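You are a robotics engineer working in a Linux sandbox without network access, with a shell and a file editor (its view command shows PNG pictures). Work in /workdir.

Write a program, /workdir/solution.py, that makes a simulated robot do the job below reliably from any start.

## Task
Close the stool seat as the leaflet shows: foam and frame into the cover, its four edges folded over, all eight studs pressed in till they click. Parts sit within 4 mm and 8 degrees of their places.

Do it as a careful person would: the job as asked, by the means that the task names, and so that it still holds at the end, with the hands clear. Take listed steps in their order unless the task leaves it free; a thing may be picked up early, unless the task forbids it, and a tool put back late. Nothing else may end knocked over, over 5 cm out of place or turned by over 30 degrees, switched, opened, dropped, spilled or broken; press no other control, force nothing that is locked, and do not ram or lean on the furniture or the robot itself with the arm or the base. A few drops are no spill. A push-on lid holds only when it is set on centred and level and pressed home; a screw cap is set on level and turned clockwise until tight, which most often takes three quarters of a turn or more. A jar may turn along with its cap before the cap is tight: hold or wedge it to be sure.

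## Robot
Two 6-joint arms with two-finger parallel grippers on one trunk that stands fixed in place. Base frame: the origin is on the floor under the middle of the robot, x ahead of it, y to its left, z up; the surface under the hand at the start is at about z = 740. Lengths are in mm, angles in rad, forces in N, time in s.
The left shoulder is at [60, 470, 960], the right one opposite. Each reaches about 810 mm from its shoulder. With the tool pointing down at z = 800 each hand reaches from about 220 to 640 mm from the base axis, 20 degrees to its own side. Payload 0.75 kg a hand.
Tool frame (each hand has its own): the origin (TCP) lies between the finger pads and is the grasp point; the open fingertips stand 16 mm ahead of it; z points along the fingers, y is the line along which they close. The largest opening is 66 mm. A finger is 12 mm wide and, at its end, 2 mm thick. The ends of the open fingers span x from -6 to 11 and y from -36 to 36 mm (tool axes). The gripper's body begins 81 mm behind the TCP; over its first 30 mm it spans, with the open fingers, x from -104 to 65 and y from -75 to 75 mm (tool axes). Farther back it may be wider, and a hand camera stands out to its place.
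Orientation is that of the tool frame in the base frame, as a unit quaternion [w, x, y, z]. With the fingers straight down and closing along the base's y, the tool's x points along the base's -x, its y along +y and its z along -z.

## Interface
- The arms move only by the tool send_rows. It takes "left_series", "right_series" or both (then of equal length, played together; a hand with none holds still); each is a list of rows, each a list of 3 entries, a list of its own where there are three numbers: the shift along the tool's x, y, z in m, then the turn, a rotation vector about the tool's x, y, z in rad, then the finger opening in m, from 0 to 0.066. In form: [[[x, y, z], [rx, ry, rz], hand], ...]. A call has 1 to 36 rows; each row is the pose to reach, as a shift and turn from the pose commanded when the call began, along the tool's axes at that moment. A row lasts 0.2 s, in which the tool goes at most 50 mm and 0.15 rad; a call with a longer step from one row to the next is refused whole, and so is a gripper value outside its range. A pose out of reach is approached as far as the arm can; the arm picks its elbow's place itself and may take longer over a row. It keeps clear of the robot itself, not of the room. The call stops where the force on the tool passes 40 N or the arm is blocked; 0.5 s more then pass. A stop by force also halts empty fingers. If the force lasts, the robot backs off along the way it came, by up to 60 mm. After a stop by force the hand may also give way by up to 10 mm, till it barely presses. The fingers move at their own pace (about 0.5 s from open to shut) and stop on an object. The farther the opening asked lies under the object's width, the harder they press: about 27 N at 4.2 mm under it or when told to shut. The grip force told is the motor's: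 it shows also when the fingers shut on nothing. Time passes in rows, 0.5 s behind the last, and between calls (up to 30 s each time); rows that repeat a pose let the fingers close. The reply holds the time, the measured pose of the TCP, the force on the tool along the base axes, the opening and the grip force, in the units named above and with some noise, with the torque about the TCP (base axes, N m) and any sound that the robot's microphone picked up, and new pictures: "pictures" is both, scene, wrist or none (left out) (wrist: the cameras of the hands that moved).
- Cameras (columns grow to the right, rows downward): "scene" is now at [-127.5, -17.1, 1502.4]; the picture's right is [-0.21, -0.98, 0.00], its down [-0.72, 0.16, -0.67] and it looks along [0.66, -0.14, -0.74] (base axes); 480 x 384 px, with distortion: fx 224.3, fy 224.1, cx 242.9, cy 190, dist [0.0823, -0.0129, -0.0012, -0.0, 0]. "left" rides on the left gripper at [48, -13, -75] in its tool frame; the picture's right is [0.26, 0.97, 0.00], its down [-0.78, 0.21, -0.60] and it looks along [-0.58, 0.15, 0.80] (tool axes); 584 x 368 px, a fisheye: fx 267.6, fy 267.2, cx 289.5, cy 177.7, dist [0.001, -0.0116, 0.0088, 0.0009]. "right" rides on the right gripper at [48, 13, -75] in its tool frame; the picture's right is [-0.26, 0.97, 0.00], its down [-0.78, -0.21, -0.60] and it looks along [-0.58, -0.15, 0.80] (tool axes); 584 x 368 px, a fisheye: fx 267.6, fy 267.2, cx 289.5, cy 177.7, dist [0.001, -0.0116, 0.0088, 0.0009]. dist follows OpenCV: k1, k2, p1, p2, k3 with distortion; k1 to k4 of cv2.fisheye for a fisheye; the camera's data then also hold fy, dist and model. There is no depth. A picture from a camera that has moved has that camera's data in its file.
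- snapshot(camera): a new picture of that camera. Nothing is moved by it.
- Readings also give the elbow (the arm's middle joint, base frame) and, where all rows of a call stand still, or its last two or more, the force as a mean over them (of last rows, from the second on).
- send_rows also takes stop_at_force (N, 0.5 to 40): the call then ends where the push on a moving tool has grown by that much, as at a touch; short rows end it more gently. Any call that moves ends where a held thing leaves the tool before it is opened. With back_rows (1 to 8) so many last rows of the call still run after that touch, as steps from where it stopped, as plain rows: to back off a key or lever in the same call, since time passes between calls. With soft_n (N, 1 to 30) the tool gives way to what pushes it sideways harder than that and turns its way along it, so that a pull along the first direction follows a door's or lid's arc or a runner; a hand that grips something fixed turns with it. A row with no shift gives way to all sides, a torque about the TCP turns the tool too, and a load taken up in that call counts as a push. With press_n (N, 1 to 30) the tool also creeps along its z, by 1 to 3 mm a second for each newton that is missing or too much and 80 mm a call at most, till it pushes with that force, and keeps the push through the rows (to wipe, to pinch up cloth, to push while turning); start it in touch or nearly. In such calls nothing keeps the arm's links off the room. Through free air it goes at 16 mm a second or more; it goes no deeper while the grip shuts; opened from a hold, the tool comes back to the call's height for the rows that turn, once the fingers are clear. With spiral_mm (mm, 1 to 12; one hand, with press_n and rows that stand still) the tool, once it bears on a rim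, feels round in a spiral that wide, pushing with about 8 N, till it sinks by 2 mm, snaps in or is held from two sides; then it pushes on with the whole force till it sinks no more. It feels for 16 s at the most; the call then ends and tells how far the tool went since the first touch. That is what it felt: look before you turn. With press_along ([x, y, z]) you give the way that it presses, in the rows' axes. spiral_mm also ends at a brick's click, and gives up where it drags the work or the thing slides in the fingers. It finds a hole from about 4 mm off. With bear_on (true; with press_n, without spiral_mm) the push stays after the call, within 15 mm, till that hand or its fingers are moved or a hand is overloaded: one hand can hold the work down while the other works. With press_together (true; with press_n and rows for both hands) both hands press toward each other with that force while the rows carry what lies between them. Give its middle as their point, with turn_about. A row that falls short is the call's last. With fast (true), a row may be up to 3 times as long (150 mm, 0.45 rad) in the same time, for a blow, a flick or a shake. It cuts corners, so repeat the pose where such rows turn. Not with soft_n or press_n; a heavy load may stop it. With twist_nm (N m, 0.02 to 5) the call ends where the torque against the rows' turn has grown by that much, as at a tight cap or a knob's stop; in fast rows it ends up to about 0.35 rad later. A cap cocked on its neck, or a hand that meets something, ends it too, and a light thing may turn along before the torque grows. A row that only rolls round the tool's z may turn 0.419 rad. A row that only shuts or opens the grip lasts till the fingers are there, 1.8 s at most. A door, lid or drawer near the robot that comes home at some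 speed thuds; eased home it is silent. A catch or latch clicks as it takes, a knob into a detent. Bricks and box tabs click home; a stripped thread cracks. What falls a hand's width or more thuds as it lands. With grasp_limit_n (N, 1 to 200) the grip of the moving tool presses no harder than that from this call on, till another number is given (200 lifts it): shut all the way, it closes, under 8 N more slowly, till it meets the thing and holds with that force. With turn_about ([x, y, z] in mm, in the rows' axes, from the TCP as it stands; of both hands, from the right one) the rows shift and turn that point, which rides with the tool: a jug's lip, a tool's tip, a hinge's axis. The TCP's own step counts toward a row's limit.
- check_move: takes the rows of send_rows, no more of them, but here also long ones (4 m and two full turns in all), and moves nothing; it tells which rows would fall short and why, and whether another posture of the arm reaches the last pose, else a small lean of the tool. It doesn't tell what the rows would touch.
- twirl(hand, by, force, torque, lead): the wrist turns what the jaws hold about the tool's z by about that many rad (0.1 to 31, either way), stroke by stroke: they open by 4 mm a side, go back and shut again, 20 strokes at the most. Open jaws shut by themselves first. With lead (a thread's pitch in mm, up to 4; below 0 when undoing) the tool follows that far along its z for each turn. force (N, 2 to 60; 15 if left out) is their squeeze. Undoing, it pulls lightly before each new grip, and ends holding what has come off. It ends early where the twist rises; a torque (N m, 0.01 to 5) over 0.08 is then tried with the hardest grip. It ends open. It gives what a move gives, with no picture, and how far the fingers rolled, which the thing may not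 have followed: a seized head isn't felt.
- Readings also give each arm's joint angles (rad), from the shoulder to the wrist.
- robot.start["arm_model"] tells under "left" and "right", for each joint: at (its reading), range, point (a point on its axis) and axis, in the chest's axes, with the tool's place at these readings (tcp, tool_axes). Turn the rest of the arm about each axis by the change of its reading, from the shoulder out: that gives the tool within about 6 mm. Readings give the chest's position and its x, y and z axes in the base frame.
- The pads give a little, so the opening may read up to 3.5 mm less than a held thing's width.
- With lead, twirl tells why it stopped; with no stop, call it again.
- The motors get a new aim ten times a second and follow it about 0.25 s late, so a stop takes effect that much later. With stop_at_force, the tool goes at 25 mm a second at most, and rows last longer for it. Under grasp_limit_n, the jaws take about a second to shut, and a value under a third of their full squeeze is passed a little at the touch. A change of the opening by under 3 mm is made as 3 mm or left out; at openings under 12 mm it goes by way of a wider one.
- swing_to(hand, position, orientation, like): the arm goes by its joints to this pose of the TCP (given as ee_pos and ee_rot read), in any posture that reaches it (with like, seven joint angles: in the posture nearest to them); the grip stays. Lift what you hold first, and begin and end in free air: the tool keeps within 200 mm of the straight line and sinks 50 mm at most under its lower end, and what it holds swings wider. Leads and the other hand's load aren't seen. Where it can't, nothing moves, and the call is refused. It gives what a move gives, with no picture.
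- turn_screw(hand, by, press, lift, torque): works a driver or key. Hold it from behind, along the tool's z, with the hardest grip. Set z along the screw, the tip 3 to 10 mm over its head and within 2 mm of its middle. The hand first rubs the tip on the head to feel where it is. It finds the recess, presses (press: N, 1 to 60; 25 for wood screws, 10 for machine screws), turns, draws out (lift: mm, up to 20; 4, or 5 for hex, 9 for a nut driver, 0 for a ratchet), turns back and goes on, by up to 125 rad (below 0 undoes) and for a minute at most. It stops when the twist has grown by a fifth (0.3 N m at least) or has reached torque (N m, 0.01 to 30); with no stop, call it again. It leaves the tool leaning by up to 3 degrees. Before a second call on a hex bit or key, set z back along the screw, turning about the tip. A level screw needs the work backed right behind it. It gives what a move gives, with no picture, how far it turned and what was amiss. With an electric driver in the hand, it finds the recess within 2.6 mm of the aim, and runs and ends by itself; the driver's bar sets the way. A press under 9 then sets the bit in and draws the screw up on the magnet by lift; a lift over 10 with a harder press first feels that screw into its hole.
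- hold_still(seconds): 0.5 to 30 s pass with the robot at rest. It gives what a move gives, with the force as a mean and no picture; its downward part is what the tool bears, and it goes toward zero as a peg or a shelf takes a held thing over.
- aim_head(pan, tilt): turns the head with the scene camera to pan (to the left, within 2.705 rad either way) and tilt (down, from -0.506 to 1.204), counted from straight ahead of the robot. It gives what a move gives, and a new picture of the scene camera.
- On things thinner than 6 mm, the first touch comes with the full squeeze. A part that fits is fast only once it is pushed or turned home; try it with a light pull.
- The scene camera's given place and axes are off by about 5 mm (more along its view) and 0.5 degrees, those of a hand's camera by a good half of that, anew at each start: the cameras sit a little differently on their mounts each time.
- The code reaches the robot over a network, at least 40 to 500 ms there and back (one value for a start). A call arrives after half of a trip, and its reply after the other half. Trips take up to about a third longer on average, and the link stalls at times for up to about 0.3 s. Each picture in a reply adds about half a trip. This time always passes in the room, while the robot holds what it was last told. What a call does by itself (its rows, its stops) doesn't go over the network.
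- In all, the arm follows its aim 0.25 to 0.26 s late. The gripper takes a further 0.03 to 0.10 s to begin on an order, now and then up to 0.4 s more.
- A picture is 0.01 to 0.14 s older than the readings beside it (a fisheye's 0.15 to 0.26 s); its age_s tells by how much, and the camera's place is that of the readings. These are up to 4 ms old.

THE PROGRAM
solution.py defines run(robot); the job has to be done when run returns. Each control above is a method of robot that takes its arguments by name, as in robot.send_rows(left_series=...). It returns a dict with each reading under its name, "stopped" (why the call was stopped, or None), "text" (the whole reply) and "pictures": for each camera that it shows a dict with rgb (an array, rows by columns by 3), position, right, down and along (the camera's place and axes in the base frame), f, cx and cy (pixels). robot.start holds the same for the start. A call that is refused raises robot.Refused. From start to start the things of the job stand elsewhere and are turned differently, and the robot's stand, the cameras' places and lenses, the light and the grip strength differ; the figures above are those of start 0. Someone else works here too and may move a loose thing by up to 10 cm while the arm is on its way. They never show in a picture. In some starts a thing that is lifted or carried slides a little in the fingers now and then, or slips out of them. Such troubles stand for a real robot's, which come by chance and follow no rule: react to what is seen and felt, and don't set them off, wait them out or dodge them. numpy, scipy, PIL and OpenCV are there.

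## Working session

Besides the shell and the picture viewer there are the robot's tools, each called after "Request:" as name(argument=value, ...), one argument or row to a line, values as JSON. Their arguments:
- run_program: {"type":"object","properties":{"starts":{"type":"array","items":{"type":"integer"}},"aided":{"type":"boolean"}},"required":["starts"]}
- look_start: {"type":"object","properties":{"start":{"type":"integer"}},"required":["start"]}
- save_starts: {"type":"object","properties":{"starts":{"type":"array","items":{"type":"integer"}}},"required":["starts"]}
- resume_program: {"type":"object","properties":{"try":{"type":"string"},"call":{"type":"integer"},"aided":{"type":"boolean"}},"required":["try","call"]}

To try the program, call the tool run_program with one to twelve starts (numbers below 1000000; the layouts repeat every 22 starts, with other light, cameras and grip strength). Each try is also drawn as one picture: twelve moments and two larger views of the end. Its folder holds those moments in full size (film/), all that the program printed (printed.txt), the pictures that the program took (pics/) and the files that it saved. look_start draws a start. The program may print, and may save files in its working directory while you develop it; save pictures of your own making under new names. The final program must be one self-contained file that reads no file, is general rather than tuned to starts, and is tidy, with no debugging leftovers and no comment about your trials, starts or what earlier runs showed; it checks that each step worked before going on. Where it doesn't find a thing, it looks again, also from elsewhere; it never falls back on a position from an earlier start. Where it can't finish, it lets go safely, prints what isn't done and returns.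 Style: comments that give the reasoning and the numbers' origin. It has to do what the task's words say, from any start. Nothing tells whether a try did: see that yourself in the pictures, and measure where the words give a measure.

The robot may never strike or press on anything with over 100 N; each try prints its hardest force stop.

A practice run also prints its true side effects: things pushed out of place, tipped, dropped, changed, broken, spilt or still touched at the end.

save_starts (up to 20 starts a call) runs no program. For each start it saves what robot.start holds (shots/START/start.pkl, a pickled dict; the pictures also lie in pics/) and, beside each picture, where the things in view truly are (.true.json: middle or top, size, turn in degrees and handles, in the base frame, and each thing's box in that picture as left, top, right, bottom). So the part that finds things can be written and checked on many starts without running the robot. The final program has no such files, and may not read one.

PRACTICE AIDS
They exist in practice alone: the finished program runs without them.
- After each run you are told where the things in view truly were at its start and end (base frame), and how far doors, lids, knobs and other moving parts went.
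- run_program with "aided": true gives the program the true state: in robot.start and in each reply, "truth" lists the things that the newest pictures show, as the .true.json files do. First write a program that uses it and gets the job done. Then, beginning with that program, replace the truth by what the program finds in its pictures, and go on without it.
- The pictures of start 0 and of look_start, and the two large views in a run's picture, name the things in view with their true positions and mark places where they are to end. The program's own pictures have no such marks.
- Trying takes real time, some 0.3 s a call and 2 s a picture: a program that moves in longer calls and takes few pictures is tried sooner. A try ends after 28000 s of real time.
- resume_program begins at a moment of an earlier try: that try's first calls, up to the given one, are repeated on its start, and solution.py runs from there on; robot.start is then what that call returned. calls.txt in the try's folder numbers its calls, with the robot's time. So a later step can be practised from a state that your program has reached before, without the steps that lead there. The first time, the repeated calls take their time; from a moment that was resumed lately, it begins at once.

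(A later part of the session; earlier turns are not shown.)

```bash
cd /workdir; cat src/27_studs.py src/30_map.py src/40_room.py
```

```text
# ---------------------------------------------------------------- seeing studs
# A stud's origin is the middle of its head, and its pin points along its -z.

def turned_shape(profile):
    return np.array([r * heading(a) + z * UP for r, z in profile for a in np.arange(36) * 10 * DEG])


STUD_HEAD = turned_shape([(8.5, 7), (10, 4.4), (10, -5.2)])
STUD_PIN = turned_shape([(3.1, -5.2), (2.9, -18.7), (1.6, -21)])
STUD_BALLS = np.array([(0, 0, 0.5, 10.5), (0, 0, -12, 3.5), (0, 0, -18, 3.5)])
PIN_TIP = np.array([0.0, 0.0, -21.0])
SUNK = SEAT_TOP + 6.0           # the origin's height in the cover, with the head on the eyelet
# How a stud can rest (tilt, its origin's height): on its pin, on pin and rim, on its side, on its head.
RESTS = ((0, 21.0), (62, 11.3), (90, 10.0), (180, 7.0))
LEANING = ((0, 17.0), (42, 12.0))       # with its pin in an eyelet, but not in the frame
ON_BLOCK = ((0, 5.2),)                  # with its head on a block, and its pin in a hole or over the edge
RING = np.array([heading(a)[:2] for a in np.arange(12) * 30 * DEG])


def silhouette(pic, stud):
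    """The outline of a stud, in its own axes, as the picture's camera sees it."""
    shapes = STUD_HEAD, STUD_PIN
    pixels = [pic.project(stud(shape)).astype(np.float32) for shape in shapes]
    rings = [cv2.convexHull(uv, returnPoints=False)[:, 0] for uv in pixels]
    parts = []
    for k, (shape, uv, ring) in enumerate(zip(shapes, pixels, rings)):
        closed = np.r_[ring, ring[0]]
        along = np.r_[0, np.cumsum(np.linalg.norm(np.diff(uv[closed], axis=0), axis=1))]
        s = np.linspace(0, along[-1], (40, 24)[k], endpoint=False)
        points, ahead, behind = (np.array([np.interp(s + d, along, c, period=along[-1])
                                           for c in shape[closed].T]).T for d in (0, 0.7, -0.7))
        part = Outline(points, unit(ahead - behind), unit(shape.mean(0) - points),
                       unit((~stud)(pic.camera.p)), k)
        other = pixels[1 - k][rings[1 - k]]         # where head and pin overlap there is no edge
        parts.append(part.only(np.array([cv2.pointPolygonTest(other, (float(u), float(v)), True) < -1.5
                                         for u, v in pic.project(stud(points))])))
    return joined(parts)


def fit_stud(pic, stud, mm, degrees, reach=4.0, pin=True):
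    """Fits a stud whose outline is within reach (mm) of the expected one.

    A stud in full view scores about 45; shadows and corners stay under 20."""
    px = pic.scale(stud.p)
    around = np.median(sample(pic.vivid, pic.project(stud.p) + 15 * px * RING))
    grey = pic.vivid * np.clip(150 / (around + 1), 1, 4)        # dim places count alike
    fit = None
    for reaches in (np.maximum(np.array([1, 0.7, 0.4, 0]) * reach * px, 2), (2, 2)):
        outline = silhouette(pic, fit.pose if fit else stud)    # it changes with the pose
        fit = Fit(pic, grey, outline.only(pin | (outline.part == 0)), stud, reaches, mm, degrees,
                  start=fit.x if fit else None)
    fit.score = fit.count - 0.5 * (fit.seen.sum() - fit.count) - fit.surprise
    return fit


def dark_spots(pic, points):
    """Those points at which the picture has a dark disc of a head's size, best first.

    Each comes with the share of its rim that steps up to a brighter surround."""
    uv, rim = pic.project(points)[:, None], 10 * pic.scale(points)[:, None, None] * RING
    light = np.log(cv2.GaussianBlur(pic.vivid, (0, 0), 0.7) + 3)
    inside = sample(light, uv + 0.75 * rim)
    step = sample(light, uv + 1.35 * rim) - np.maximum(inside, np.sort(inside, 1)[:, -3:-2])
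    shares = (np.tanh(step / 0.3) * sample(pic.free, uv + 1.35 * rim, cv2.INTER_NEAREST)).mean(1)
    points, shares = points[shares > 0.4], shares[shares > 0.4]
    while len(shares):
        best = shares.argmax()
        yield points[best], shares[best]
        others = np.linalg.norm(points - points[best], axis=1) > 13
        points, shares = points[others], shares[others]


def along_ray(pic, stud, spot):
    """The stud, moved at its height to where the camera sees the spot."""
    ray = spot - pic.camera.p
    return Pose(stud.R, pic.camera.p + ray * (stud.p[2] - pic.camera.p[2]) / ray[2])


def make_out_stud(pic, spot, floor, rests):
    """The best fit of a stud to a dark spot, among the ways in which it can rest."""
    def pin_shade(stud):
        uv, px = pic.project(stud(np.outer([0, -13, -16, -19], UP))), pic.scale(stud.p)
        aside = 6 * px * unit(uv[-1] - uv[0])[::-1] * [-1, 1]
        left, middle, right = (sample(pic.vivid, uv + k * aside) for k in (-1, 0, 1))
        return (np.minimum(left, right) - middle)[np.linalg.norm(uv - uv[0], axis=1) > 11.5 * px].sum()

    fits = []
    for tilt, height in rests:
        # Where no pin shows, the first turn wins: the pin points away behind the head.
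        turns = bearing(pic.camera.p - spot) + np.arange(24 if 0 < tilt < 180 else 1) * 15 * DEG
        stud = max((along_ray(pic, Pose(rot_z(turn) @ rot_y(tilt * DEG), (floor + height) * UP), spot)
                    for turn in turns), key=pin_shade)
        fits.append(fit_stud(pic, stud, 4, [12 if len(turns) > 1 else 3, 3, 0.01], pin=height > 6))
        fits[-1].score -= 5 * (tilt == 62)      # it barely balances so
    return max(fits, key=lambda fit: fit.score)


# ---------------------------------------------------------------- self-calibration

# The readings are off by a steady angle in each joint (most in the wrist), by a
# little sag under the hand's weight, and by the camera's seat on the hand. These
# are the sizes to expect: 6 offsets, 4 sags (rad per m of lever), 3 + 3 for the seat.
ARM_SPREAD = np.r_[np.array([2, 1, 1, 3, 2, 3]) * DEG, np.array([0.5, 0.5, 4, 2]) * DEG,
                   [4.0] * 3, [0.4 * DEG] * 3]
SCENE_SPREAD = np.r_[[6.0] * 3, [0.5 * DEG] * 3]
THING_SPREAD = np.array([40.0, 40.0, 0.3])
SLACK = np.r_[[0.4] * 3, [0.1 * DEG] * 3]       # what this model leaves unexplained


def joint_error(hand, q, values):
    error = values[:6].copy()
    error[1:5] -= values[6:10] * jacobian(hand, q)[2, 1:5] / 1000
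    return error


class Sighting:
    """Where a camera saw a thing on the table, or its own fingers (key None), and how surely."""

    def __init__(self, pic, fit, key):
        self.name, self.told, self.q = pic.name, pic.told, pic.q
        self.keys = (pic.name,) if key is None else (pic.name, key)
        self.relative, self.at, self.trust = fit.relative, None, 1.0
        X, across = fit.points[fit.good], fit.across[fit.good]
        uv = pic.pixels(X)
        slope = np.array([((pic.pixels(X + 0.01 * e) - uv) * across).sum(1) / 0.01
                          for e in np.eye(3)]).T
        J = np.c_[slope, np.cross(X, slope), np.ones(len(X))]
        miss = ((uv - fit.uv[fit.good]) * across).sum(1)
        # Neighbouring edge points err together, so each counts as 0.5 px only.
        doubt = np.linalg.inv(J.T @ J / 0.25 + np.diag(np.r_[[50.0] * 3, [0.3] * 3, 0.3] ** -2))
        self.best = -(doubt @ J.T @ miss / 0.25)[:6]
        self.weight = np.linalg.inv(np.linalg.cholesky(doubt[:6, :6] + np.diag(SLACK**2)))

    def misses(self, chart, values):
        if len(self.keys) == 1:
            expected = ~chart.seat(self.name, values)
        else:
            expected = ~chart.camera(self.name, self.told, self.q, values[:-3]) * level(*values[-3:])
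        miss = expected * ~self.relative
        return self.weight @ (np.r_[miss.p, rot_vector(miss.R)] - self.best)


class Map:
    """Estimates the arms' errors, the cameras' seats and the things' poses together.

    Each sighting ties a camera to a thing; all are solved by least squares."""

    def __init__(self, start):
        self.values, self.priors, self.seats, self.sightings = {}, {}, {}, []
        self.add("scene", np.zeros(6), SCENE_SPREAD)
        for hand in SIDE:
            self.add(hand, np.zeros(16), ARM_SPREAD)
            camera = Picture(hand, start["pictures"][hand]).told
            self.seats[hand] = ~forward(hand, read_joints(start, hand)) * camera

    def add(self, key, values, spread):
        self.values[key] = np.array(values, float)
        self.priors[key] = np.array(values, float), np.array(spread, float)

    def true_joints(self, hand, q):
        return q + joint_error(hand, q, self.values[hand])

    def read_joints(self, hand, q):
        return q - joint_error(hand, q - self.values[hand][:6], self.values[hand])

    def seat(self, hand, values=None):
        """The camera's pose in tool axes."""
        values = self.values[hand] if values is None else values
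        return Pose(rot(values[13:16]) @ self.seats[hand].R, self.seats[hand].p + values[10:13])

    def camera(self, name, told, q, values):
        if name == "scene":
            return Pose(rot(values[3:]) @ told.R, told.p + values[:3])
        return forward(name, q + joint_error(name, q, values)) * self.seat(name, values)

    def correct(self, pic):
        pic.camera = self.camera(pic.name, pic.told, pic.q, self.values[pic.name])
        return pic

    def note(self, pic, fit, key=None):
        if key is not None and key not in self.values:
            self.add(key, [*fit.pose.p[:2], fit.pose.yaw], THING_SPREAD)
        self.sightings.append(Sighting(pic, fit, key))
        self.solve()
        self.correct(pic)

    def forget_since(self, count):
        del self.sightings[count:]
        self.solve()

    def solve(self):
        keys = list(self.values)
        ends = np.cumsum([len(self.values[k]) for k in keys])
        where = {k: np.arange(e - len(self.values[k]), e) for k, e in zip(keys, ends)}
        prior, spread = (np.concatenate([self.priors[k][i] for k in keys]) for i in (0, 1))
        x = np.concatenate([self.values[k] for k in keys])
        for _ in range(6):
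            H, g = np.diag(spread ** -2.0), (x - prior) / spread**2
            for s in self.sightings:
                i = np.concatenate([where[k] for k in s.keys])
                if s.at is None or np.abs((x[i] - s.at) / spread[i]).max() > 0.15:
                    s.at, s.r = x[i], s.misses(self, x[i])
                    steps = spread[i] * 1e-4
                    s.J = np.array([s.misses(self, x[i] + e) - s.r
                                    for e in np.diag(steps)]).T / steps
                    r = s.r
                else:                                   # a sighting far off counts less
                    r = s.r + s.J @ (x[i] - s.at)
                    s.trust = 1 / (1 + r @ r / 40)
                H[np.ix_(i, i)] += s.trust * s.J.T @ s.J
                g[i] += s.trust * s.J.T @ r
            x = x - np.linalg.solve(H, g)
        for k in keys:
            self.values[k] = x[where[k]]


# ---------------------------------------------------------------- keeping clear

JOINT_LOW = np.array([-3.05, -1.815, 0.035, -3.05, 0.0, -3.05])
JOINT_HIGH = np.array([3.05, 1.222, 3.107, 3.05, 2.2, 3.05])
# Kept in hand at the joints' ends: the readings' error, a straight elbow, a straight wrist.
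JOINT_SPARE_LOW = np.array([0.1, 0.1, 0.42, 0.1, 0.2, 0.1])
JOINT_SPARE_HIGH = np.array([0.1, 0.04, 0.2, 0.1, 0.08, 0.1])
JOINT_REACH = np.array([600, 600, 450, 200, 200, 100])      # mm that the hand moves for a rad


def within_range(q):
    return (q is not None and (q > JOINT_LOW + JOINT_SPARE_LOW).all()
            and (q < JOINT_HIGH - JOINT_SPARE_HIGH).all())


def awkward(q):
    """Near a straight elbow or wrist, small moves of the hand need large ones of the joints."""
    return 4 * max(1.1 - q[2], 0) ** 2 + 8 * max(0.8 - q[4], 0) ** 2 + 0.1 * (q[3] ** 2 + q[5] ** 2)


def hand_balls(hand, gap):
    """The gripper as balls (x, y, z, radius) in tool axes; the first 20 are the fingers."""
    finger = np.array([(0, 1.2, 14.5, 1.6), (6.2, 1.2, 14.5, 1.6), (-2, 3.5, 7, 3), (7, 3.5, 7, 3),
                       (-5, 6.5, -4, 5), (7.5, 6.5, -4, 5), (-8, 10.5, -20, 7.5), (8, 10.5, -20, 7.5),
                       (-12, 16, -40, 12), (10, 16, -40, 12)]) + [0, gap / 2, 0, 0]
    roots = np.array([(x, gap / 2 + 22, -62, 18) for x in (-8, 8)])
    rail = [(x, y, -94, 18) for x in (-14, 14) for y in (-60, -30, 0, 30, 60)]
    body = [(51, 13 * SIDE[hand], -85, 19), (-80, 0, -112, 31), (-45, 0, -112, 31),
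            (0, 0, -130, 37), (0, 0, -165, 37), (0, 0, -HAND, 42)]
    mirror = [1, -1, 1, 1]
    return np.vstack([finger, finger * mirror, roots, roots * mirror, rail, body])


def moved_balls(balls, pose):
    return np.c_[pose(balls[:, :3]), balls[:, 3]]


def arm_balls(hand, q, tool_balls):
    elbow, wrist, p, R, _ = links(hand, q)
    forearm = wrist + np.outer(np.linspace(0.17, 1, 6), elbow - wrist)
    return np.vstack([moved_balls(tool_balls, Pose(R, p)), np.c_[forearm, np.full(6, 45)]])


def slab_balls(size):
    """Balls that fill a part of a half length, half width and height."""
    x, y, r = size[0], size[1], size[2] / 2
    return grid(np.linspace(r - x, x - r, 9), np.linspace(r - y, y - r, 8), [r], [r])


def box(pose, low, high):
    """A box (middle, half sizes, axes) between two corners in the axes of a pose."""
    low, high = np.array(low, float), np.array(high, float)
    return pose((low + high) / 2), (high - low) / 2, pose.R


class Obstacles:
    def __init__(self, boxes, balls):
        self.middles, self.halves, self.axes = (np.array(part) for part in zip(*boxes))
        self.balls = np.vstack([np.zeros((1, 4))] + balls)

    def local(self, points):
        return (points[None] - self.middles[:, None]) @ self.axes

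    def gaps(self, balls):
        """From each of these balls to the nearest obstacle; negative where they overlap."""
        beyond = np.abs(self.local(balls[:, :3])) - self.halves[:, None]
        to_boxes = np.linalg.norm(np.maximum(beyond, 0), axis=2) + np.minimum(beyond.max(2), 0)
        to_balls = cdist(balls[:, :3], self.balls[:, :3]) - self.balls[:, 3]
        return np.minimum(to_boxes.min(0), to_balls.min(1)) - balls[:, 3]

    def hide(self, eye, points):
        """Which of the points an eye cannot see."""
        start = self.local(eye[None])
        way = self.local(points) - start + 1e-9
        low, high = ((s * self.halves[:, None] - start) / way for s in (-1, 1))
        enter, leave = np.minimum(low, high).max(2), np.maximum(low, high).min(2)
        hidden = (np.maximum(enter, 0) < np.minimum(leave, 1)).any(0)
        ways, to_balls = points - eye, self.balls[:, :3] - eye
        along = np.clip(ways @ to_balls.T / (ways**2).sum(1)[:, None], 0, 1)
        apart = np.linalg.norm(along[..., None] * ways[:, None] - to_balls, axis=2)
        return hidden | (apart < self.balls[:, 3]).any(1)


FLOOR = level(0, 0, 0)
TABLE_TOP = box(FLOOR, (-500, -1500, -300), (1500, 1500, 0))
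# The robot's own base plate, the post of its head and the feet of its arms.
PLATE = 181.0
TRUNK = [box(FLOOR, (-400, -640, 0), (PLATE, 640, 97)), box(FLOOR, (-260, -70, 0), (-60, 70, 560))]
TRUNK += [box(level(60, -470 * s, 0), (-110, -85, 0), (75, 85, 270)) for s in (1, -1)]
```

```bash
cd /workdir; cat src/50_arm.py src/90_job.py
```

```text
# ---------------------------------------------------------------- moving an arm

# N m per rad, from the force read against how far a command lay beyond the table.
STIFFNESS = np.array([220.0, 220.0, 220.0, 60.0, 60.0, 60.0])


def friction_lag(hand, q, way):
    """By how much each joint rests off its command after moving that way (+1, -1).

    Measured in free air. The shoulder's friction grows with the lever of the hand's weight."""
    _, wrist, _, R, _ = links(hand, q)
    lever = np.hypot(*(wrist + 90 * R[:, 2] - shoulder(hand))[:2]) / 1000
    falling = np.array([0.17, 0.2 + 4.7 * lever, 0.65, 0.2, 0.4, 0.2])
    rising = np.array([-0.17, 0.25, -0.05, -0.2, -0.1, -0.2])
    return (rising + falling + way * (rising - falling)) / 2 * DEG


class Arm:
    """Moves one arm in true coordinates, making up for its errors and its friction."""

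    def __init__(self, robot, hand, chart):
        self.robot, self.hand, self.map = robot, hand, chart
        self.gap = 66.0
        self.holds = None                       # the name of its load
        self.gripped = self.held = None         # the load's pose in tool axes, at first and now
        self.snaps = 0                          # studs heard to snap in, less those heard to pop out
        self.take(robot.start)
        self.aim = self.read.copy()             # the joints as last commanded
        self.way = np.zeros(6)                  # how each joint last moved
        self.sag = np.zeros(6)                  # lag beyond the friction's, as under a load

    def take(self, reply):
        self.reply = reply
        self.read = read_joints(reply, self.hand)
        self.width = reply[self.hand + "_finger_gap"]
        self.force = np.array(reply[self.hand + "_force"], float)
        heard = str(reply.get("heard"))
        self.snaps += heard.count("snap") - heard.count("pop")

    @property
    def q(self):
        return self.map.true_joints(self.hand, self.read)

    @property
    def pose(self):
        return forward(self.hand, self.q)

    def balls(self, loaded=True):
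        """The hand and its load, in tool axes."""
        balls = hand_balls(self.hand, max(self.gap, self.width))
        if self.holds and loaded:
            load = STUD_BALLS if self.holds == "stud" else slab_balls(SIZES[self.holds])
            balls = np.vstack([balls, moved_balls(load, self.held)])
        return balls

    def joints(self, tool):
        q = inverse(self.hand, tool)
        if q is None:
            raise Trouble("a place is out of the %s arm's reach" % self.hand)
        return q

    def send(self, aims, **options):
        """Plays commanded joint angles as rows."""
        steps = []
        for a, b in zip([self.aim] + aims, aims):       # a row may go 50 mm and 0.15 rad
            size = forward(self.hand, a).apart(forward(self.hand, b), 333) / 45
            steps += list(np.linspace(a, b, int(size) + 2)[1:])
        for first in range(0, len(steps), 36):
            part, origin = steps[first:first + 36], ~forward(self.hand, self.aim)
            rows = [[(step.p / 1000).tolist(), rot_vector(step.R).tolist(), self.gap / 1000]
                    for step in (origin * forward(self.hand, a) for a in part)]
            self.take(self.robot.send_rows(**{self.hand + "_series": rows}, **options))
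            self.aim = self.read.copy() if self.reply["stopped"] else part[-1].copy()
            if self.holds and self.width < 8:           # all that is carried is over 14 mm wide
                lost, self.holds = self.holds, None
                raise Trouble("the %s has slipped out of the fingers" % lost)
            if self.reply["stopped"]:
                raise Trouble("the %s arm was stopped: %s" % (self.hand, self.reply["stopped"]))

    def resync(self):
        """Rows count from the last command, which is known for sure only after a swing."""
        tool = forward(self.hand, self.aim)
        x, y, z, w = Rotation.from_matrix(tool.R).as_quat()
        self.take(self.robot.swing_to(hand=self.hand, position=tool.p.tolist(), orientation=[w, x, y, z],
                                      like=np.insert(self.aim, 2, 0).tolist()))
        self.sag[:] = 0

    def grip(self, gap):
        """Sets the fingers, letting go of any load, and tells where they stop."""
        self.holds = None
        if gap != self.gap:
            self.gap = float(gap)
            self.send([self.aim] * 3)
        return self.width

    def carry(self, name, pose):
        self.holds = name
        self.gripped = self.held = ~self.pose * pose

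    def follow(self, path, pace=28.0, free=True):
        """Leads the joints along a path of true angles, at `pace` mm a row.

        A joint stays put while its command lies within its friction band, so each
        command stands at that end of the band towards which the joint is to move.
        What lag is left in free air is made up for in the next move."""
        goals = np.array([self.read] + [self.map.read_joints(self.hand, q) for q in path])
        moves = np.array([jacobian(self.hand, (a + b) / 2) @ (b - a) for a, b in zip(goals, goals[1:])])
        lengths = np.maximum(np.linalg.norm(moves[:, :3], axis=1), 330 * np.linalg.norm(moves[:, 3:], axis=1))
        along = np.r_[0, np.cumsum(lengths + 1e-6)]
        count = int(along[-1] / pace) + 1
        speeds = np.r_[0.35, 0.7, np.ones(count - 1), 0.7, 0.35] if along[-1] > 12 else np.ones(count)
        before, aim, aims = self.read, self.aim, []
        for s in np.cumsum(speeds) / speeds.sum() * along[-1]:
            goal = np.array([np.interp(s, along, g) for g in goals.T])
            moving = np.abs(goal - before) > 0.03 * DEG
            self.way = np.where(moving, np.sign(goal - before), self.way)
            before = np.where(moving, goal, before)
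            aim = np.where(moving, goal - friction_lag(self.hand, goal, self.way) - self.sag, aim)
            aims.append(aim)
        moved = np.abs(aim - self.aim) > 1e-9
        self.send(aims + [aim] * int(along[-1] < 60))      # a row more lets it come to rest
        if free:
            lag = self.read - self.aim - friction_lag(self.hand, self.read, self.way)
            self.sag += moved * (0.3 if along[-1] > 100 else 0.7) * (lag - self.sag)

    def go(self, *tools, pace=15.0, free=True):
        """Moves the tool in straight lines from pose to pose."""
        path = []
        for a, b in zip((self.pose,) + tools, tools):
            path += [self.joints(a.toward(b, s)) for s in np.linspace(0, 1, int(a.apart(b, 170) / 10) + 2)[1:]]
        self.follow(path, pace, free)

    def settle(self, tool, within=1.2, point=TIP, degrees=2.0):
        """Corrects in free air until a point of the tool is that near its place, and its axes too."""
        for _ in range(2):
            if np.linalg.norm(rot_vector(tool.R @ self.pose.R.T)) > degrees * DEG:
                self.follow([self.joints(tool)], 6)
        for _ in range(8):
            miss = tool(point) - self.pose(point)
            if np.linalg.norm(miss) < within:
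                break
            self.creep(point, self.pose(point) + miss * min(0.8, 4 / np.linalg.norm(miss)))

    def reach(self, tool, pace=12.0, **options):
        self.go(tool, pace=pace)
        self.settle(tool, **options)

    def creep(self, point, place):
        """A small step of a point of the tool, by the three big joints alone.

        The wrist's joints answer small steps with jumps of half a degree. A joint that
        turns back crosses only so much of its friction band as cannot make it overshoot."""
        now, J = self.pose, jacobian(self.hand, self.q)
        J = J[:3] + np.cross(J[3:].T, now.R @ point).T
        step = np.r_[np.linalg.solve(J[:, :3], place - now(point)), 0, 0, 0]
        step *= np.abs(step) > 0.03 * DEG
        before, self.way = self.way, np.where(step != 0, np.sign(step), self.way)
        band = friction_lag(self.hand, self.read, before) - friction_lag(self.hand, self.read, self.way)
        self.send(list(np.linspace(self.aim, self.aim + step + band * [0.5, 0.9, 0.5, 0, 0, 0], 3)[1:]))

    def nudge(self, shift):
        """Shifts the command itself, which in contact changes the push."""
        self.send(list(np.linspace(self.aim, self.joints(forward(self.hand, self.aim) + shift), 3)[1:]))

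    def drive(self, tool, pace):
        """Goes to a pose against a load, adding to the command what the joints give."""
        way = unit(tool.p - self.pose.p)
        self.go(tool, pace=pace, free=False)
        for _ in range(5):
            short = (tool(TIP) - self.pose(TIP)) @ way
            if short < 1.5 or self.force @ way < -30:
                break
            self.nudge(min(short + 1, 8) * way)

    def push(self, force):
        """Adds a force (N) at the fingertips, by winding each joint up as far as that takes."""
        J = jacobian(self.hand, self.q)
        step = (J[:3].T + np.cross(J[3:].T, self.pose.R @ TIP)) @ force / 1000 / STIFFNESS
        self.send([self.aim + step / 2, self.aim + step])

    def look(self, margin=4):
        """A picture from the hand at rest, with the fingers masked."""
        self.send([self.aim] * 2, pictures="wrist")
        pic = Picture(self.hand, self.reply["pictures"][self.hand])
        pic.q, pic.gap = self.read, self.width
        return self.mask(self.map.correct(pic), margin)

    def mask(self, pic, margin):
        pic.free = np.zeros_like(pic.free)
        cv2.circle(pic.free, tuple(int(c) for c in pic.c), 272, 1, -1)      # the fisheye's disc
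        for hull in finger_hulls(pic.gap):
            edges = np.concatenate([np.linspace(a, b, 5) for a, b in itertools.combinations(hull, 2)])
            uv = pic.pixels((~self.map.seat(self.hand))(edges))
            cv2.fillConvexPoly(pic.free, cv2.convexHull(np.round(uv).astype(np.int32)), 0)
        pic.free = cv2.erode(pic.free, cv2.getStructuringElement(cv2.MORPH_ELLIPSE, (2 * margin + 1,) * 2))
        return pic


# ---------------------------------------------------------------- the job

class Job(Studder):
    def attempt(self, what, step, *arguments, tries=4):
        """Does a step; after a trouble it gets clear, looks round and tries again."""
        for left in reversed(range(tries)):
            try:
                return step(*arguments)
            except (Trouble, self.robot.Refused) as trouble:
                print("%s: %s" % (what, trouble))
                if not left:
                    raise Trouble(what) from trouble
                self.recover()

    def get_clear(self):
        """Lets go of all but a load, and takes both hands up and aside."""
        for arm in sorted(self.arms.values(), key=lambda arm: arm.width):
            for step in (self.draw_back, self.park):
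                try:
                    step(arm)
                except (Trouble, self.robot.Refused) as trouble:
                    print("getting clear: %s" % trouble)

    def draw_back(self, arm):
        if not arm.holds and arm.gap == 0 and arm.width > 8:
            arm.grip(min(arm.width + 16, 66))
        if arm.pose.p[2] < TABLE + 130:
            arm.go(arm.pose + 60 * UP, pace=8, free=False)
        arm.resync()

    def put_back(self, arm):
        """Sets a load down: a stud on free table, a part where it was taken."""
        if arm.holds == "stud":
            self.lay_down(arm)
        elif arm.holds:
            name = arm.holds
            tool = self.things[name] * ~arm.held + self.way_out(name)
            self.travel(arm, tool + 100 * UP)
            arm.go(tool + 15 * UP)
            arm.go(tool, pace=4, free=False)
            arm.grip(GRIP_GAPS[name])
            arm.go(tool.back(60), pace=8, free=False)

    def give_up(self):
        self.get_clear()
        for arm in self.arms.values():
            try:
                self.put_back(arm)
            except (Trouble, self.robot.Refused) as trouble:
                print("setting the %s down: %s" % (arm.holds, trouble))
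        self.get_clear()

    def recover(self):
        self.get_clear()
        try:
            self.locate(*(name for name in PARTS if name in self.things and name not in self.handled))
        except Trouble as trouble:
            print("looking round: %s" % trouble)

    def set_studs(self):
        while len(self.filled) < len(HOLES):
            self.attempt("setting a stud", self.set_stud, tries=12)
        self.studs = []

    def press_studs(self):
        """Those that have not snapped are pressed again; after a pop, all in turn."""
        presses = [0] * len(HOLES)
        while self.snaps() < len(HOLES) or 0 in presses:
            k = min(range(len(HOLES)), key=lambda k: presses[k] + 1.5 * (k in self.clicked))
            if presses[k] > 3:
                raise Trouble("pressing all studs home")
            presses[k] += 1
            self.attempt("pressing a stud", self.press_home, k)

    def press_home(self, k):
        self.set_studs()        # one may have been found missing
        self.draw_cover(NEAR)
        self.press_stud(k)

    def run(self):
        self.attempt("looking round", self.survey)
        for name in "foam", "frame":
            self.attempt("putting the %s in" % name, self.put_in, name, tries=6)
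        for k in 1, 3, 0, 2:        # the long edges first, as on the leaflet
            self.attempt("folding an edge", self.fold, k)
        self.set_studs()
        self.press_studs()
        self.park()


def run(robot):
    job = Job(robot)
    try:
        job.run()
    except Trouble as trouble:
        job.give_up()
        print("Not done: %s, and all after it." % trouble)
```

```bash
cd /workdir; sed -n 1,270p src/60_cell.py
```

```text
# ---------------------------------------------------------------- the workplace

VIEW = unit(np.array([-0.33, 0.0, 0.94]))       # the middle of the view past the open fingers
# Where the things can be: the middle and the reach of the field, and the turns (degrees).
BETWEEN = level(420, 0, 0), (190, 640), range(0, 180, 5)        # the base plate and the leaflet
FIELDS = {"cover": BETWEEN, "foam": BETWEEN, "frame": BETWEEN,
          "leaflet": (level(690, 0, 0), (190, 320), range(-25, 25, 5)),
          "block left": (level(600, 300, 0), (180, 220), range(0, 180, 6)),
          "block right": (level(600, -380, 0), (180, 220), range(0, 180, 6))}
PARTS = ("cover", "foam", "frame")


def kind(name):
    return name.split()[0]


def grey_for(pic, name):
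    return pic.rgb @ np.float32(COLOURS.get(kind(name), (1, 0, 0)))


class Stud:
    """A loose stud, or a dark spot that may be one."""

    def __init__(self, pose, sure, pin=0):
        self.pose, self.sure = pose, sure
        self.pin = pin          # how many edge points of its pin have been seen from near

    def among(self, studs):
        """Those that are the same as this one: two heads are at least 17 mm apart."""
        return [stud for stud in studs if np.linalg.norm(stud.pose.p - self.pose.p) < 15]


class Cell:
    """The robot and what it knows of the things around it."""

    def __init__(self, robot):
        self.robot = robot
        self.map = Map(robot.start)
        self.arms = {hand: Arm(robot, hand, self.map) for hand in SIDE}
        self.things = {}                # each thing's pose, as last seen
        self.handled = set()            # the parts that have been lifted, and so may have fallen
        self.inside = []                # the parts that are in the cover
        self.frame_seat = Pose(p=SEATS["frame"] * UP)       # the frame's pose in the cover's axes
        self.folded = set()             # the cover's edges that are
        self.studs = []                 # those that are loose
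        self.sought = []                # the places at which a hand has gone for one
        self.tried = []                 # the tool poses with which it was to be taken
        self.filled = set()             # the holes that have a stud
        self.clicked = set()            # and those whose stud has snapped in
        self.settings = [0] * 8         # how often a stud has been brought to each hole
        self.foldings = [0] * 4         # how often each edge has been led over
        self.wall = -612.0              # its y; the nearest it can be, until it is seen
        self.random = np.random.default_rng(0)

    def other(self, arm):
        return self.arms["left" if arm.hand == "right" else "right"]

    # ------------------------------------------------------------ what is in the way

    def holder(self, name):
        return next((arm for arm in self.arms.values() if arm.holds == name), None)

    def pose(self, name):
        arm = self.holder(name)
        return arm.pose * arm.held if arm else self.things[name]

    def socket(self, k):
        """The pose of a stud that is in hole k."""
        return self.things["cover"] * Pose(p=HOLES[k] + SUNK * UP)

    def boxes(self, name):
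        pose = self.pose(name)
        if name == "leaflet":       # the board, and the stand behind it
            return [box(pose * Pose(rot_y(30 * DEG)), (-3, -211, 0), (8, 211, 303)),
                    box(pose, (100, -211, 0), (200, 211, 170))]
        if name != "cover":
            x, y, z = SIZES[kind(name)]
            return [box(pose, (-x, -y, 0), (x, y, z))]
        framed = "frame" in self.inside
        found = [box(pose, (-HINGE[0], -HINGE[1], 0), (*HINGE, SEATS["frame"] + 2 if self.inside else 4))]
        for k in range(4):
            side, out, half = pose * quarter(k), HINGE[k % 2], HINGE[1 - k % 2]
            top = SEAT_TOP if k in self.folded else FRAME_TOP if framed else RIM
            found.append(box(side, (WINDOW[k % 2] if framed else out - 3, -half, 0), (out, half, top)))
            if k not in self.folded:
                found.append(box(side * Pose(rot_y(OPEN), (out, 0, RIM)), (-42, 6 - half, 12), (0, half - 6, 18)))
        return found

    def obstacles(self, arm=None, without=()):
        """All that an arm has to keep clear of, the other arm included."""
        boxes = [box(FLOOR, (-500, -2000, 0), (2000, self.wall, 1500))]
        boxes += [TABLE_TOP] * ("table" not in without) + TRUNK * ("trunk" not in without)
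        boxes += [b for name in self.things if name not in without and not (arm and arm.holds == name)
                  for b in self.boxes(name)]
        balls = [arm_balls(a.hand, a.q, a.balls(loaded=False)) for a in self.arms.values()
                 if a is not arm and a not in without]
        if "studs" not in without:
            balls += [moved_balls(STUD_BALLS, stud.pose) for stud in self.studs if stud not in without]
            balls += [np.r_[self.socket(k).p, 10.5] for k in self.filled]
        return Obstacles(boxes, balls)

    def floor(self, points, margin=0):
        """The height of what a stud would rest on at these places, with the blocks grown by a margin."""
        z = np.full(len(points), TABLE)
        for name, pose in self.things.items():
            apart = np.abs((~pose)(points)[:, :2])
            if kind(name) == "block":
                z[(apart - margin < SIZES["block"][:2]).all(1)] += SIZES["block"][2]
            elif name == "cover":
                z[(apart < HINGE).all(1)] = TABLE + SEAT_TOP
                z[(apart < WINDOW).all(1)] = TABLE + SEATS["frame"] + 2
        return z

    # ------------------------------------------------------------ going places

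    def cost(self, arm, tools, balls, obstacles, margin=8.0, finger_margin=None):
        """How awkward and tight some tool poses are for an arm; infinite where one won't do."""
        path = []
        for tool in tools:
            path.append(inverse(arm.hand, tool))
            if not within_range(path[-1]):
                return np.inf
        spare = np.inf
        for q in path:
            gaps = obstacles.gaps(arm_balls(arm.hand, q, balls)) - margin
            gaps[:20] += 0 if finger_margin is None else margin - finger_margin
            spare = min(spare, gaps.min())
            if spare < 0:
                return np.inf
        return max(map(awkward, path)) + 2 / (1 + spare)

    def travel(self, arm, tool, without=()):
        """Goes to a pose by the shortest of some routes that keep clear."""
        obstacles, balls = self.obstacles(arm, without), arm.balls()

        def clearance(q):
            return obstacles.gaps(arm_balls(arm.hand, q, balls)).min()

        def clear(a, b):
            """20 mm are kept for lag and corner cutting, less only near a tight end."""
            for q in np.linspace(a, b, int(np.abs((b - a) * JOINT_REACH).sum() / 18) + 2)[::-1]:
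                away = [np.abs((q - end) * JOINT_REACH).sum() for end in (start, goal)]
                if clearance(q) < min(20, *(c - 1 + 0.1 * d for c, d in zip(at_ends, away))):
                    return False
            return True

        start, goal = arm.q, arm.joints(tool)
        at_ends = clearance(start), clearance(goal)
        for route in self.routes(arm.hand, start, goal):
            if all(clear(a, b) for a, b in zip(route, route[1:])):
                return arm.follow([q for a, b in zip(route, route[1:]) for q in np.linspace(a, b, 9)[1:]], 32)
        raise Trouble("no clear way for the %s arm" % arm.hand)

    def routes(self, hand, start, goal):
        """The direct way, ways with the ends lifted or drawn back, then ways round at random."""
        def off(q, up, back):
            tool = forward(hand, q)
            return inverse(hand, tool + (up * UP - back * heading(bearing(tool.p - shoulder(hand)))))

        yield [start, goal]
        shifts = [(0, 0), (50, 0), (60, 60), (130, 30), (130, 130), (220, 100)]
        pairs = sorted(itertools.product(shifts, shifts), key=np.sum)[1:]
        lifted = [[start, off(start, *a), off(goal, *b), goal] for a, b in pairs]
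        lifted = [route for route in lifted if all(q is not None for q in route)]
        yield from lifted
        for _ in range(300 if lifted else 0):
            route = lifted[self.random.integers(len(lifted))]
            via = (route[1] + route[2]) / 2 + self.random.normal([0, -0.3, 0, 0, 0, 0], 0.35)
            if within_range(via):
                yield route[:2] + [via] + route[2:]

    def park(self, *arms):
        """In front of its shoulder and high, an arm hides little from the head's camera."""
        for arm in arms or self.arms.values():
            tool = Pose(tool_axes(0), [330, -440 * SIDE[arm.hand], 1010])
            if arm.pose.apart(tool, 100) > 50:
                self.travel(arm, tool)

    def make_way(self, arm, tool):
        """Parks the other arm if it is near the middle, or near where this one is going."""
        other = self.other(arm)
        if other.pose.p[1] * SIDE[other.hand] > -150 or np.linalg.norm(other.pose.p - tool.p) < 450:
            self.park(other)

    def views(self, arm, target, distances, count, leans=(-30, 40), margin=30):
        """Random tool poses, in reach and in the clear, from which the camera looks at a point."""
        obstacles, balls, seat = self.obstacles(arm), arm.balls(), self.map.seat(arm.hand)
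        for _ in range(count):
            turn, lean, tip, distance = self.random.uniform(*zip((-100, 100), leans, (-25, 25), distances))
            R = tool_axes(bearing(target - shoulder(arm.hand)) + turn * DEG, lean * DEG) @ rot(tip * DEG * OUT)
            tool = pinned(R, seat.p + distance * VIEW, target)
            if self.cost(arm, [tool], balls, obstacles, margin) < np.inf:
                yield tool

    def in_view(self, arm, tool, points, obstacles):
        """Which points the hand's camera would show clear of the fingers and of obstacles."""
        camera = tool * self.map.seat(arm.hand)
        X = unit((~camera)(points))
        # The picture spans 60 degrees aside and 35 upward; the fingers begin 8 above its middle.
        shown = (X[:, 2] > 0.6) & (X[:, 1] > -0.55) & ((X[:, 1] < -0.14) | (np.abs(X[:, 0] + 0.05) < 0.22))
        shown[shown] = ~obstacles.hide(camera.p, points[shown])
        return shown

    # ------------------------------------------------------------ seeing the parts

    def outline(self, name, frame_seat=None):
        holder = self.holder(name)
        if name == "foam" and holder:   # all of it shrinks with the 28 mm bridge that the fingers squeeze
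            return Outline(squashed(FOAM.points, None, 1 - (holder.width - 1) / 28), *FOAM.vectors[1:], FOAM.part)
        if name != "cover":
            return OUTLINES[kind(name)]
        parts = [edge_outline(k, k in self.folded) for k in range(4)]
        if "frame" in self.inside:      # its holes lie under the edges, so only its window counts
            parts.append(joined([rectangle(WINDOW, 20, -1, 8)], INSIDE).moved(frame_seat or self.frame_seat))
        whole = joined(parts)
        return whole.only((cdist(whole.points, HOLES[sorted(self.filled)] + SEAT_TOP * UP) > 12).all(1))

    def fit(self, pic, name, around, span, turns, degrees=0.7):
        """Searches a picture for a thing around a pose. Gives the best fit, if that is good."""
        outline, grey = self.outline(name), grey_for(pic, name)
        hiding = self.obstacles(self.arms.get(pic.name), (name, "table", "studs"))
        if pic.fisheye:
            cell, tries, reaches, mm, tilt = 4.0, 3, (12, 8, 5, 3, 2, 2), 6 * degrees, degrees
        else:       # from the head, height and tilt cannot be told
            cell, tries, reaches, mm, tilt = 6.0, 6, (4, 3, 2, 2), [6, 6, 0.3], 0.03
        best = None
        for guess in [around] + search(pic, grey, outline, around, span, np.array(turns) * DEG, cell, tries):
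            shown = outline.only(~hiding.hide(pic.camera.p, guess(outline.points + UP)))
            if len(shown.points) < 20:
                continue
            fit = Fit(pic, grey, shown, guess, reaches, mm, [tilt, tilt, 2])
            if best is None or fit.count - fit.surprise > best.count - best.surprise:
                best = fit
            if pic.fisheye and fit.share > 0.85:
                break
        enough = (0.2 if pic.fisheye else 0.3) * len(outline.points)
        return best if best and best.share > 0.6 and best.count > enough else None

    def enter(self, name, fit):
        """Takes a thing's pose from a fit. The parts look the same when turned half round."""
        half_turn = name == "cover" and fit.pose.yaw < 0
        self.things[name] = fit.pose * quarter(2 * half_turn)

    def aloft(self, name):
        """Whether a part has fallen onto something."""
        return name in self.handled and (self.things[name].tilt > 3 * DEG or self.things[name].p[2] > TABLE + 10)

    def resting(self, name):
        """A thing's last pose; if it lies on the table, made level again."""
        pose = self.things[name]
        return pose if self.aloft(name) else level(*pose.p[:2], pose.yaw)

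    def sight(self, pic, name, span=16):
        """Updates a thing from a picture, if it is within span of where it was."""
        turn = min(span // 15 * 3, 15)
        fit = self.fit(pic, name, self.resting(name), (span, span), range(-turn, turn + 1, 3))
        if fit:
            self.enter(name, fit)
        return fit

    def overview(self):
        return self.map.correct(Picture("scene", self.robot.snapshot(camera="scene")["pictures"]["scene"]))

    def locate(self, *names):
        """Finds things anew: from the head, else with the arms out of its way, else from a hand."""
        pic = self.overview()
        for name in names:
            fit = self.fit(pic, name, *FIELDS[name])
            if not fit:
                self.park()
```

```bash
cd /workdir; sed -n 271,520p src/60_cell.py
```

```text
                pic = self.overview()
                fit = self.fit(pic, name, *FIELDS[name])
            if fit:
                self.enter(name, fit)
            else:
                self.seek(name)
        return pic

    def seek(self, name):
        """Looks along a thing's field from high above, with the hands that are free."""
        field, span, turns = FIELDS[name]
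        likely = self.things.get(name, field).p[1] / (2 if name in self.handled else 1)     # on its way to the middle
        for y in sorted(np.arange(-480, 481, 120), key=lambda y: abs(y - likely)):
            arm, around = self.arms["left" if y > 0 else "right"], field + [0, y - field.p[1], 0]
            arm = self.other(arm) if arm.holds else arm
            self.park(self.other(arm))
            points, hiding = around(grid(*[range(-180, 181, 60)] * 2, [70])), self.obstacles(arm)
            tool = max(self.views(arm, around.p, (380, 480), 300, (-20, 20), 80), default=None,
                       key=lambda tool: self.in_view(arm, tool, points, hiding).sum())
            if tool is None:
                continue
            arm.grip(66)
            self.travel(arm, tool)
            pic = arm.look()
            if name in SEATS:
                fit = self.fit_fallen(pic, name, around, (span[0], 110))
            else:
                fit = self.fit(pic, name, around, (span[0], 110), turns, degrees=3)
            if fit:
                self.enter(name, fit)
                return pic
        raise Trouble("the %s is not to be seen" % name)

    def fit_fallen(self, pic, name, around, span):
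        """Searches for a part that may lie aslant, and as high as on the cover's open edges."""
        outline, grey, fits = self.outline(name), grey_for(pic, name), []
        for height in 0, 30, 60:
            for guess in search(pic, grey, outline, around + height * UP, span, np.arange(0, 180, 5) * DEG, 5.0, 3):
                fits += [Fit(pic, grey, outline, guess * Pose(rot([x, y, 0])), (16, 12, 9, 6, 4, 3, 2, 2), 25, [12, 12, 4])
                         for x, y in np.vstack([[0, 0], 15 * DEG * RING[::3]])]
        fit = max(fits, key=lambda fit: fit.count)
        return fit if fit.share > 0.7 and fit.count > 0.45 * len(outline.points) else None

    def confirm(self, arm, name, within=12.0):
        """Looks at a thing from where the hand is, else from the head.

        A plan that was made for another place is given up."""
        before = self.things[name]
        fit = self.sight(arm.look(), name) or self.sight(self.overview(), name)
        if not fit or self.things[name].apart(before, 150) > within:
            raise Trouble("the %s is not where it was" % name)

    def see_room(self, pic):
        """Finds the blocks, and the wall on the right, where the table's purple ends."""
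        for name in ("block left", "block right"):
            fit = self.fit(pic, name, *FIELDS[name])
            if fit and fit.share > 0.85:
                self.enter(name, fit)
        ys = np.arange(-580, -800, -4.0)
        points = grid(np.arange(250, 850, 10.0), ys, [TABLE])
        tint = sample(np.log((pic.rgb[..., 2] + 5) / (pic.rgb[..., 1] + 5)), pic.project(points))
        fall = -gaussian_filter1d(tint.reshape(-1, len(ys)), 1.5, order=1)
        # The wall shows along the whole table; an arm or a part covers under half of that.
        self.wall = ys[np.median(fall, 0).argmax()] + 6

    # ------------------------------------------------------------ seeing the studs

    def plain(self, pic, points, reach):
        """Whether a stud's head at each point would show whole in a hand picture, and within reach."""
        uv, rim = pic.project(points)[:, None], 11 * pic.scale(points)[:, None, None] * RING
        shown = sample(pic.free, uv + rim, cv2.INTER_NEAREST).all(1) & (pic.f[0] < reach * pic.scale(points))
        shown[shown] = ~self.obstacles(self.arms[pic.name], ("studs",)).hide(pic.camera.p, points[shown])
        return shown

    def table_grid(self, step):
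        """The table is 1200 mm long from the wall, and begins at x = 215."""
        return grid(np.arange(215, 850, step), self.wall + np.arange(10, 1200, step), [0.0])

    def fit_seated(self, pic, k, raised=0.0):
        """The fit of the stud in hole k, if there is one. A stud that stands on the frame is 11 mm higher."""
        socket = self.socket(k) + raised * UP
        fit = fit_stud(pic, socket, [3, 3, 1.5], [2, 2, 0.01], 6, pin=False)
        off = (~socket)(fit.pose.p)
        return fit if fit.score > 16 and np.linalg.norm(off[:2]) < 7 and off[2] < 5.5 else None

    def failures(self, stud):
        return sum(np.linalg.norm(place - stud.pose.p) < 15 for place in self.sought)

    def note_studs(self, pic, reach=340):
        """Replaces what is known of the studs and their blocks by what a hand picture shows."""
        for name in self.things:
            if kind(name) == "block" and pic.shows(self.things[name](BLOCK.points)).mean() > 0.3:
                self.sight(pic, name)
        points = self.table_grid(2.0)
        points = points[np.linalg.norm(points[:, :2] - pic.camera.p[:2], axis=1) < reach]
        low, high = (self.floor(points, margin) for margin in (0, 20))
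        points = np.vstack([points + np.outer(low + 15, UP), (points + np.outer(high + 15, UP))[high > low]])
        sockets = self.things["cover"](HOLES + SUNK * UP)
        found = []
        for spot, share in itertools.islice(dark_spots(pic, points[pic.shows(points)]), 25):
            if not self.plain(pic, spot[None], reach)[0]:
                continue
            aside = off_ray(sockets, pic.camera.p, spot)
            k, at_hole = int(aside.argmin()), len(self.folded) == 4 and bool(aside.min() < 18)
            if at_hole and (k in self.filled or self.fit_seated(pic, k)):
                self.filled.add(k)
                continue
            floor = TABLE + SEAT_TOP if at_hole else spot[2] - 15
            rests = RESTS + LEANING * at_hole + ON_BLOCK * bool(floor == TABLE + SIZES["block"][2])
            fit, pin = make_out_stud(pic, spot, floor, rests), 0
            for old in self.studs:      # what was seen of its pin before holds, if it fits as well
                if old.pin and np.linalg.norm(old.pose.p - fit.pose.p) < 18:
                    again = fit_stud(pic, along_ray(pic, old.pose, fit.pose.p), 4, [3, 3, 0.01])
                    if again.score > fit.score - 3:
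                        fit, pin = again, old.pin
            if fit.score > 22:
                pin = max(pin, (fit.good & (fit.part == 1)).sum() * (pic.scale(spot) > 1))
                found.append((fit.score, Stud(fit.pose, True, pin)))
            elif share > 0.7 and not at_hole:
                found.append((0, Stud(Pose(p=spot), False)))
        new = []
        for _, stud in sorted(found, key=lambda pair: -pair[0]):
            if all(off_ray(other.pose.p, pic.camera.p, stud.pose.p) > 11 for other in new):
                new.append(stud)
        self.studs = new + [old for old in self.studs
                            if not old.among(new) and not self.plain(pic, old.pose.p[None], reach)[0]]
        return new

    def promise(self, cells):
        """How much a look at each cell of the table promises, by the head's picture.

        There a stud is a dot of 5 px, at least a third darker than the table. What
        the arms and the things hide is uncertain."""
        self.park()
        pic = self.locate("cover")
        points = cells[:, None] + grid(range(-12, 13, 4), range(-12, 13, 4), [4])
        uv, rim = pic.project(points), 21 * pic.scale(points)[..., None, None] * RING
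        light = np.log(cv2.GaussianBlur(pic.vivid, (0, 0), 0.7) + 3)
        dot = (np.sort(sample(light, uv[..., None, :] + rim))[..., 2] - sample(light, uv)).max(1) > 0.25
        hiding = self.obstacles(without=("studs", "table"))
        hidden = np.any([hiding.hide(pic.camera.p, cells + [x, y, 0]) for x, y in 30 * RING[::2]], axis=0)
        weights = np.where(hidden, 1 + 4 * dot, 0.05 + 30 * dot) * (hiding.gaps(np.c_[cells, np.zeros(len(cells))]) > 0)
        known = [stud.pose.p for stud in self.studs if stud.sure] + [self.socket(k).p for k in self.filled]
        if known:
            weights[cdist(cells, known).min(1) < 30] = 0.05
        return weights

    def sweep(self, wanted, views):
        """Looks over the table, each time where most is to be expected, until enough studs are known."""
        points = self.table_grid(26.0)
        points[:, 2] = self.floor(points) + 12
        reach = cdist(points, [shoulder(hand) for hand in SIDE]).min(1)
        weights = self.promise(points) * np.where(points[:, 0] > 400, 1, 0.2) * np.where(reach < 800, 1, 0.05)
        for _ in range(views):
            if sum(stud.sure for stud in self.studs) >= min(wanted, len(HOLES) - len(self.filled)):
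                return
            options = []
            for arm in (a for a in self.arms.values() if not a.holds):
                hiding = self.obstacles(arm, ("studs",))
                for target in points[self.random.choice(len(points), 40, p=weights / weights.sum())]:
                    for tool in self.views(arm, target, (200, 270), 6, (-5, 40)):
                        near = np.linalg.norm(points - tool(self.map.seat(arm.hand).p), axis=1) < 290
                        options.append((self.in_view(arm, tool, points, hiding) & near, arm, tool))
            if options:
                shown, arm, tool = max(options, key=lambda option: weights[option[0]].sum())
                arm.grip(66)
                self.make_way(arm, tool)
                self.travel(arm, tool)
                pic = arm.look()
                self.note_studs(pic)
                weights[shown] *= 0.3
                weights[self.plain(pic, points, 300)] *= 0.02

    # ------------------------------------------------------------ the first look round

    def survey(self):
        """Finds the things from the head, calibrates each arm by them, and looks for the studs."""
        self.robot.aim_head(pan=0.0, tilt=0.85)
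        for arm in self.arms.values():
            arm.grip(66)
            self.park(arm)
            arm.resync()
        self.see_room(self.locate(*PARTS, "leaflet"))
        anchors = self.anchor({})
        for arm in self.arms.values():
            for _ in range(3):      # a part that is moved meanwhile spoils the round
                before, count = anchors, len(self.map.sightings)
                self.calibrate(arm, {name: key for name, (key, _) in anchors.items()})
                anchors = self.anchor(anchors, count)
                if all(anchors[name] is before[name] for name in PARTS):
                    break
        self.see_room(self.locate(*PARTS, "leaflet"))
        self.sweep(len(HOLES), 8)

    def anchor(self, anchors, count=None):
        """Gives each part's key in the map, and some of its pixels in the head's picture.

        A part that has moved gets a new key, and the sightings after the first count are dropped."""
        anchors, pic = dict(anchors), self.locate(*PARTS)
        for name in PARTS:
            fit = self.fit(pic, name, self.resting(name), (6, 6), [0])
            if fit is None:
                raise Trouble("the %s does not show well from the head" % name)
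            corners = pic.pixels(fit.relative(100 * np.c_[RING, np.zeros(12)]))
            if name not in anchors or cdist(corners, anchors[name][1]).min(1).max() > 1:
                if count is not None:
                    self.map.forget_since(count)
                anchors[name], count = ((name, len(self.map.values)), corners), None
                self.map.note(pic, fit, anchors[name][0])
        return anchors

    def see_fingers(self, pic):
        """The fingertips in the picture tell how the camera sits on the hand."""
        tool = pic.camera * ~self.map.seat(pic.name)
        fits = [Fit(pic, pic.rgb[..., 0], finger_outline(pic.gap), tool * Pose(p=shift), (14, 10, 6, 4, 2, 2),
                    3, 0.3, free=np.ones_like(pic.free))
                for shift in np.vstack([np.zeros(3), 3.5 * np.eye(3), -3.5 * np.eye(3)])]
        best = max(fits, key=lambda fit: fit.count)
        if best.count > 0.9 * len(best.seen):
            self.map.note(pic, best)
        return best.count > 0.9 * len(best.seen)

    def calibrate(self, arm, keys, count=8):
        """Looks at the two nearest parts from postures that differ as much as may be."""
        near = sorted(PARTS, key=lambda name: np.linalg.norm(self.things[name].p - shoulder(arm.hand)))[:2]
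        # The arm may as yet be 40 mm from where it is read.
        choices = [[arm.joints(tool) for tool in self.views(arm, self.things[name](40 * UP), (220, 330), 300,
                                                             (-30, 25), 60)] for name in near]
        picked = [arm.q]
        for k in range(count):
            picked.append(max(choices[k % 2] or choices[0], key=lambda q: np.linalg.norm(
                (picked - q) * [2, 2, 1.5, 1, 1.3, 0.7], axis=1).min()))
        del picked[0]
        fingers = 0
        for k in range(count):
            self.travel(arm, forward(arm.hand, picked.pop(np.abs(picked - arm.q).max(1).argmin())))
            pic = arm.look()
            fingers += fingers < 2 and self.see_fingers(pic)
            for name in near:
                arm.mask(pic, 5 if fingers else 20)
                if pic.shows(self.things[name](self.outline(name).points)).mean() > 0.45:
                    span, turn = (60, 12) if k < 3 else (24, 6)
                    around = level(*self.map.values[keys[name]])
                    fit = self.fit(pic, name, around, (span, span), range(-turn, turn + 1, 3), 3)
                    if fit and fit.count > 0.3 * len(fit.seen):
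                        self.map.note(pic, fit, keys[name])
                        self.things[name] = level(*self.map.values[keys[name]])
        self.park(arm)
```

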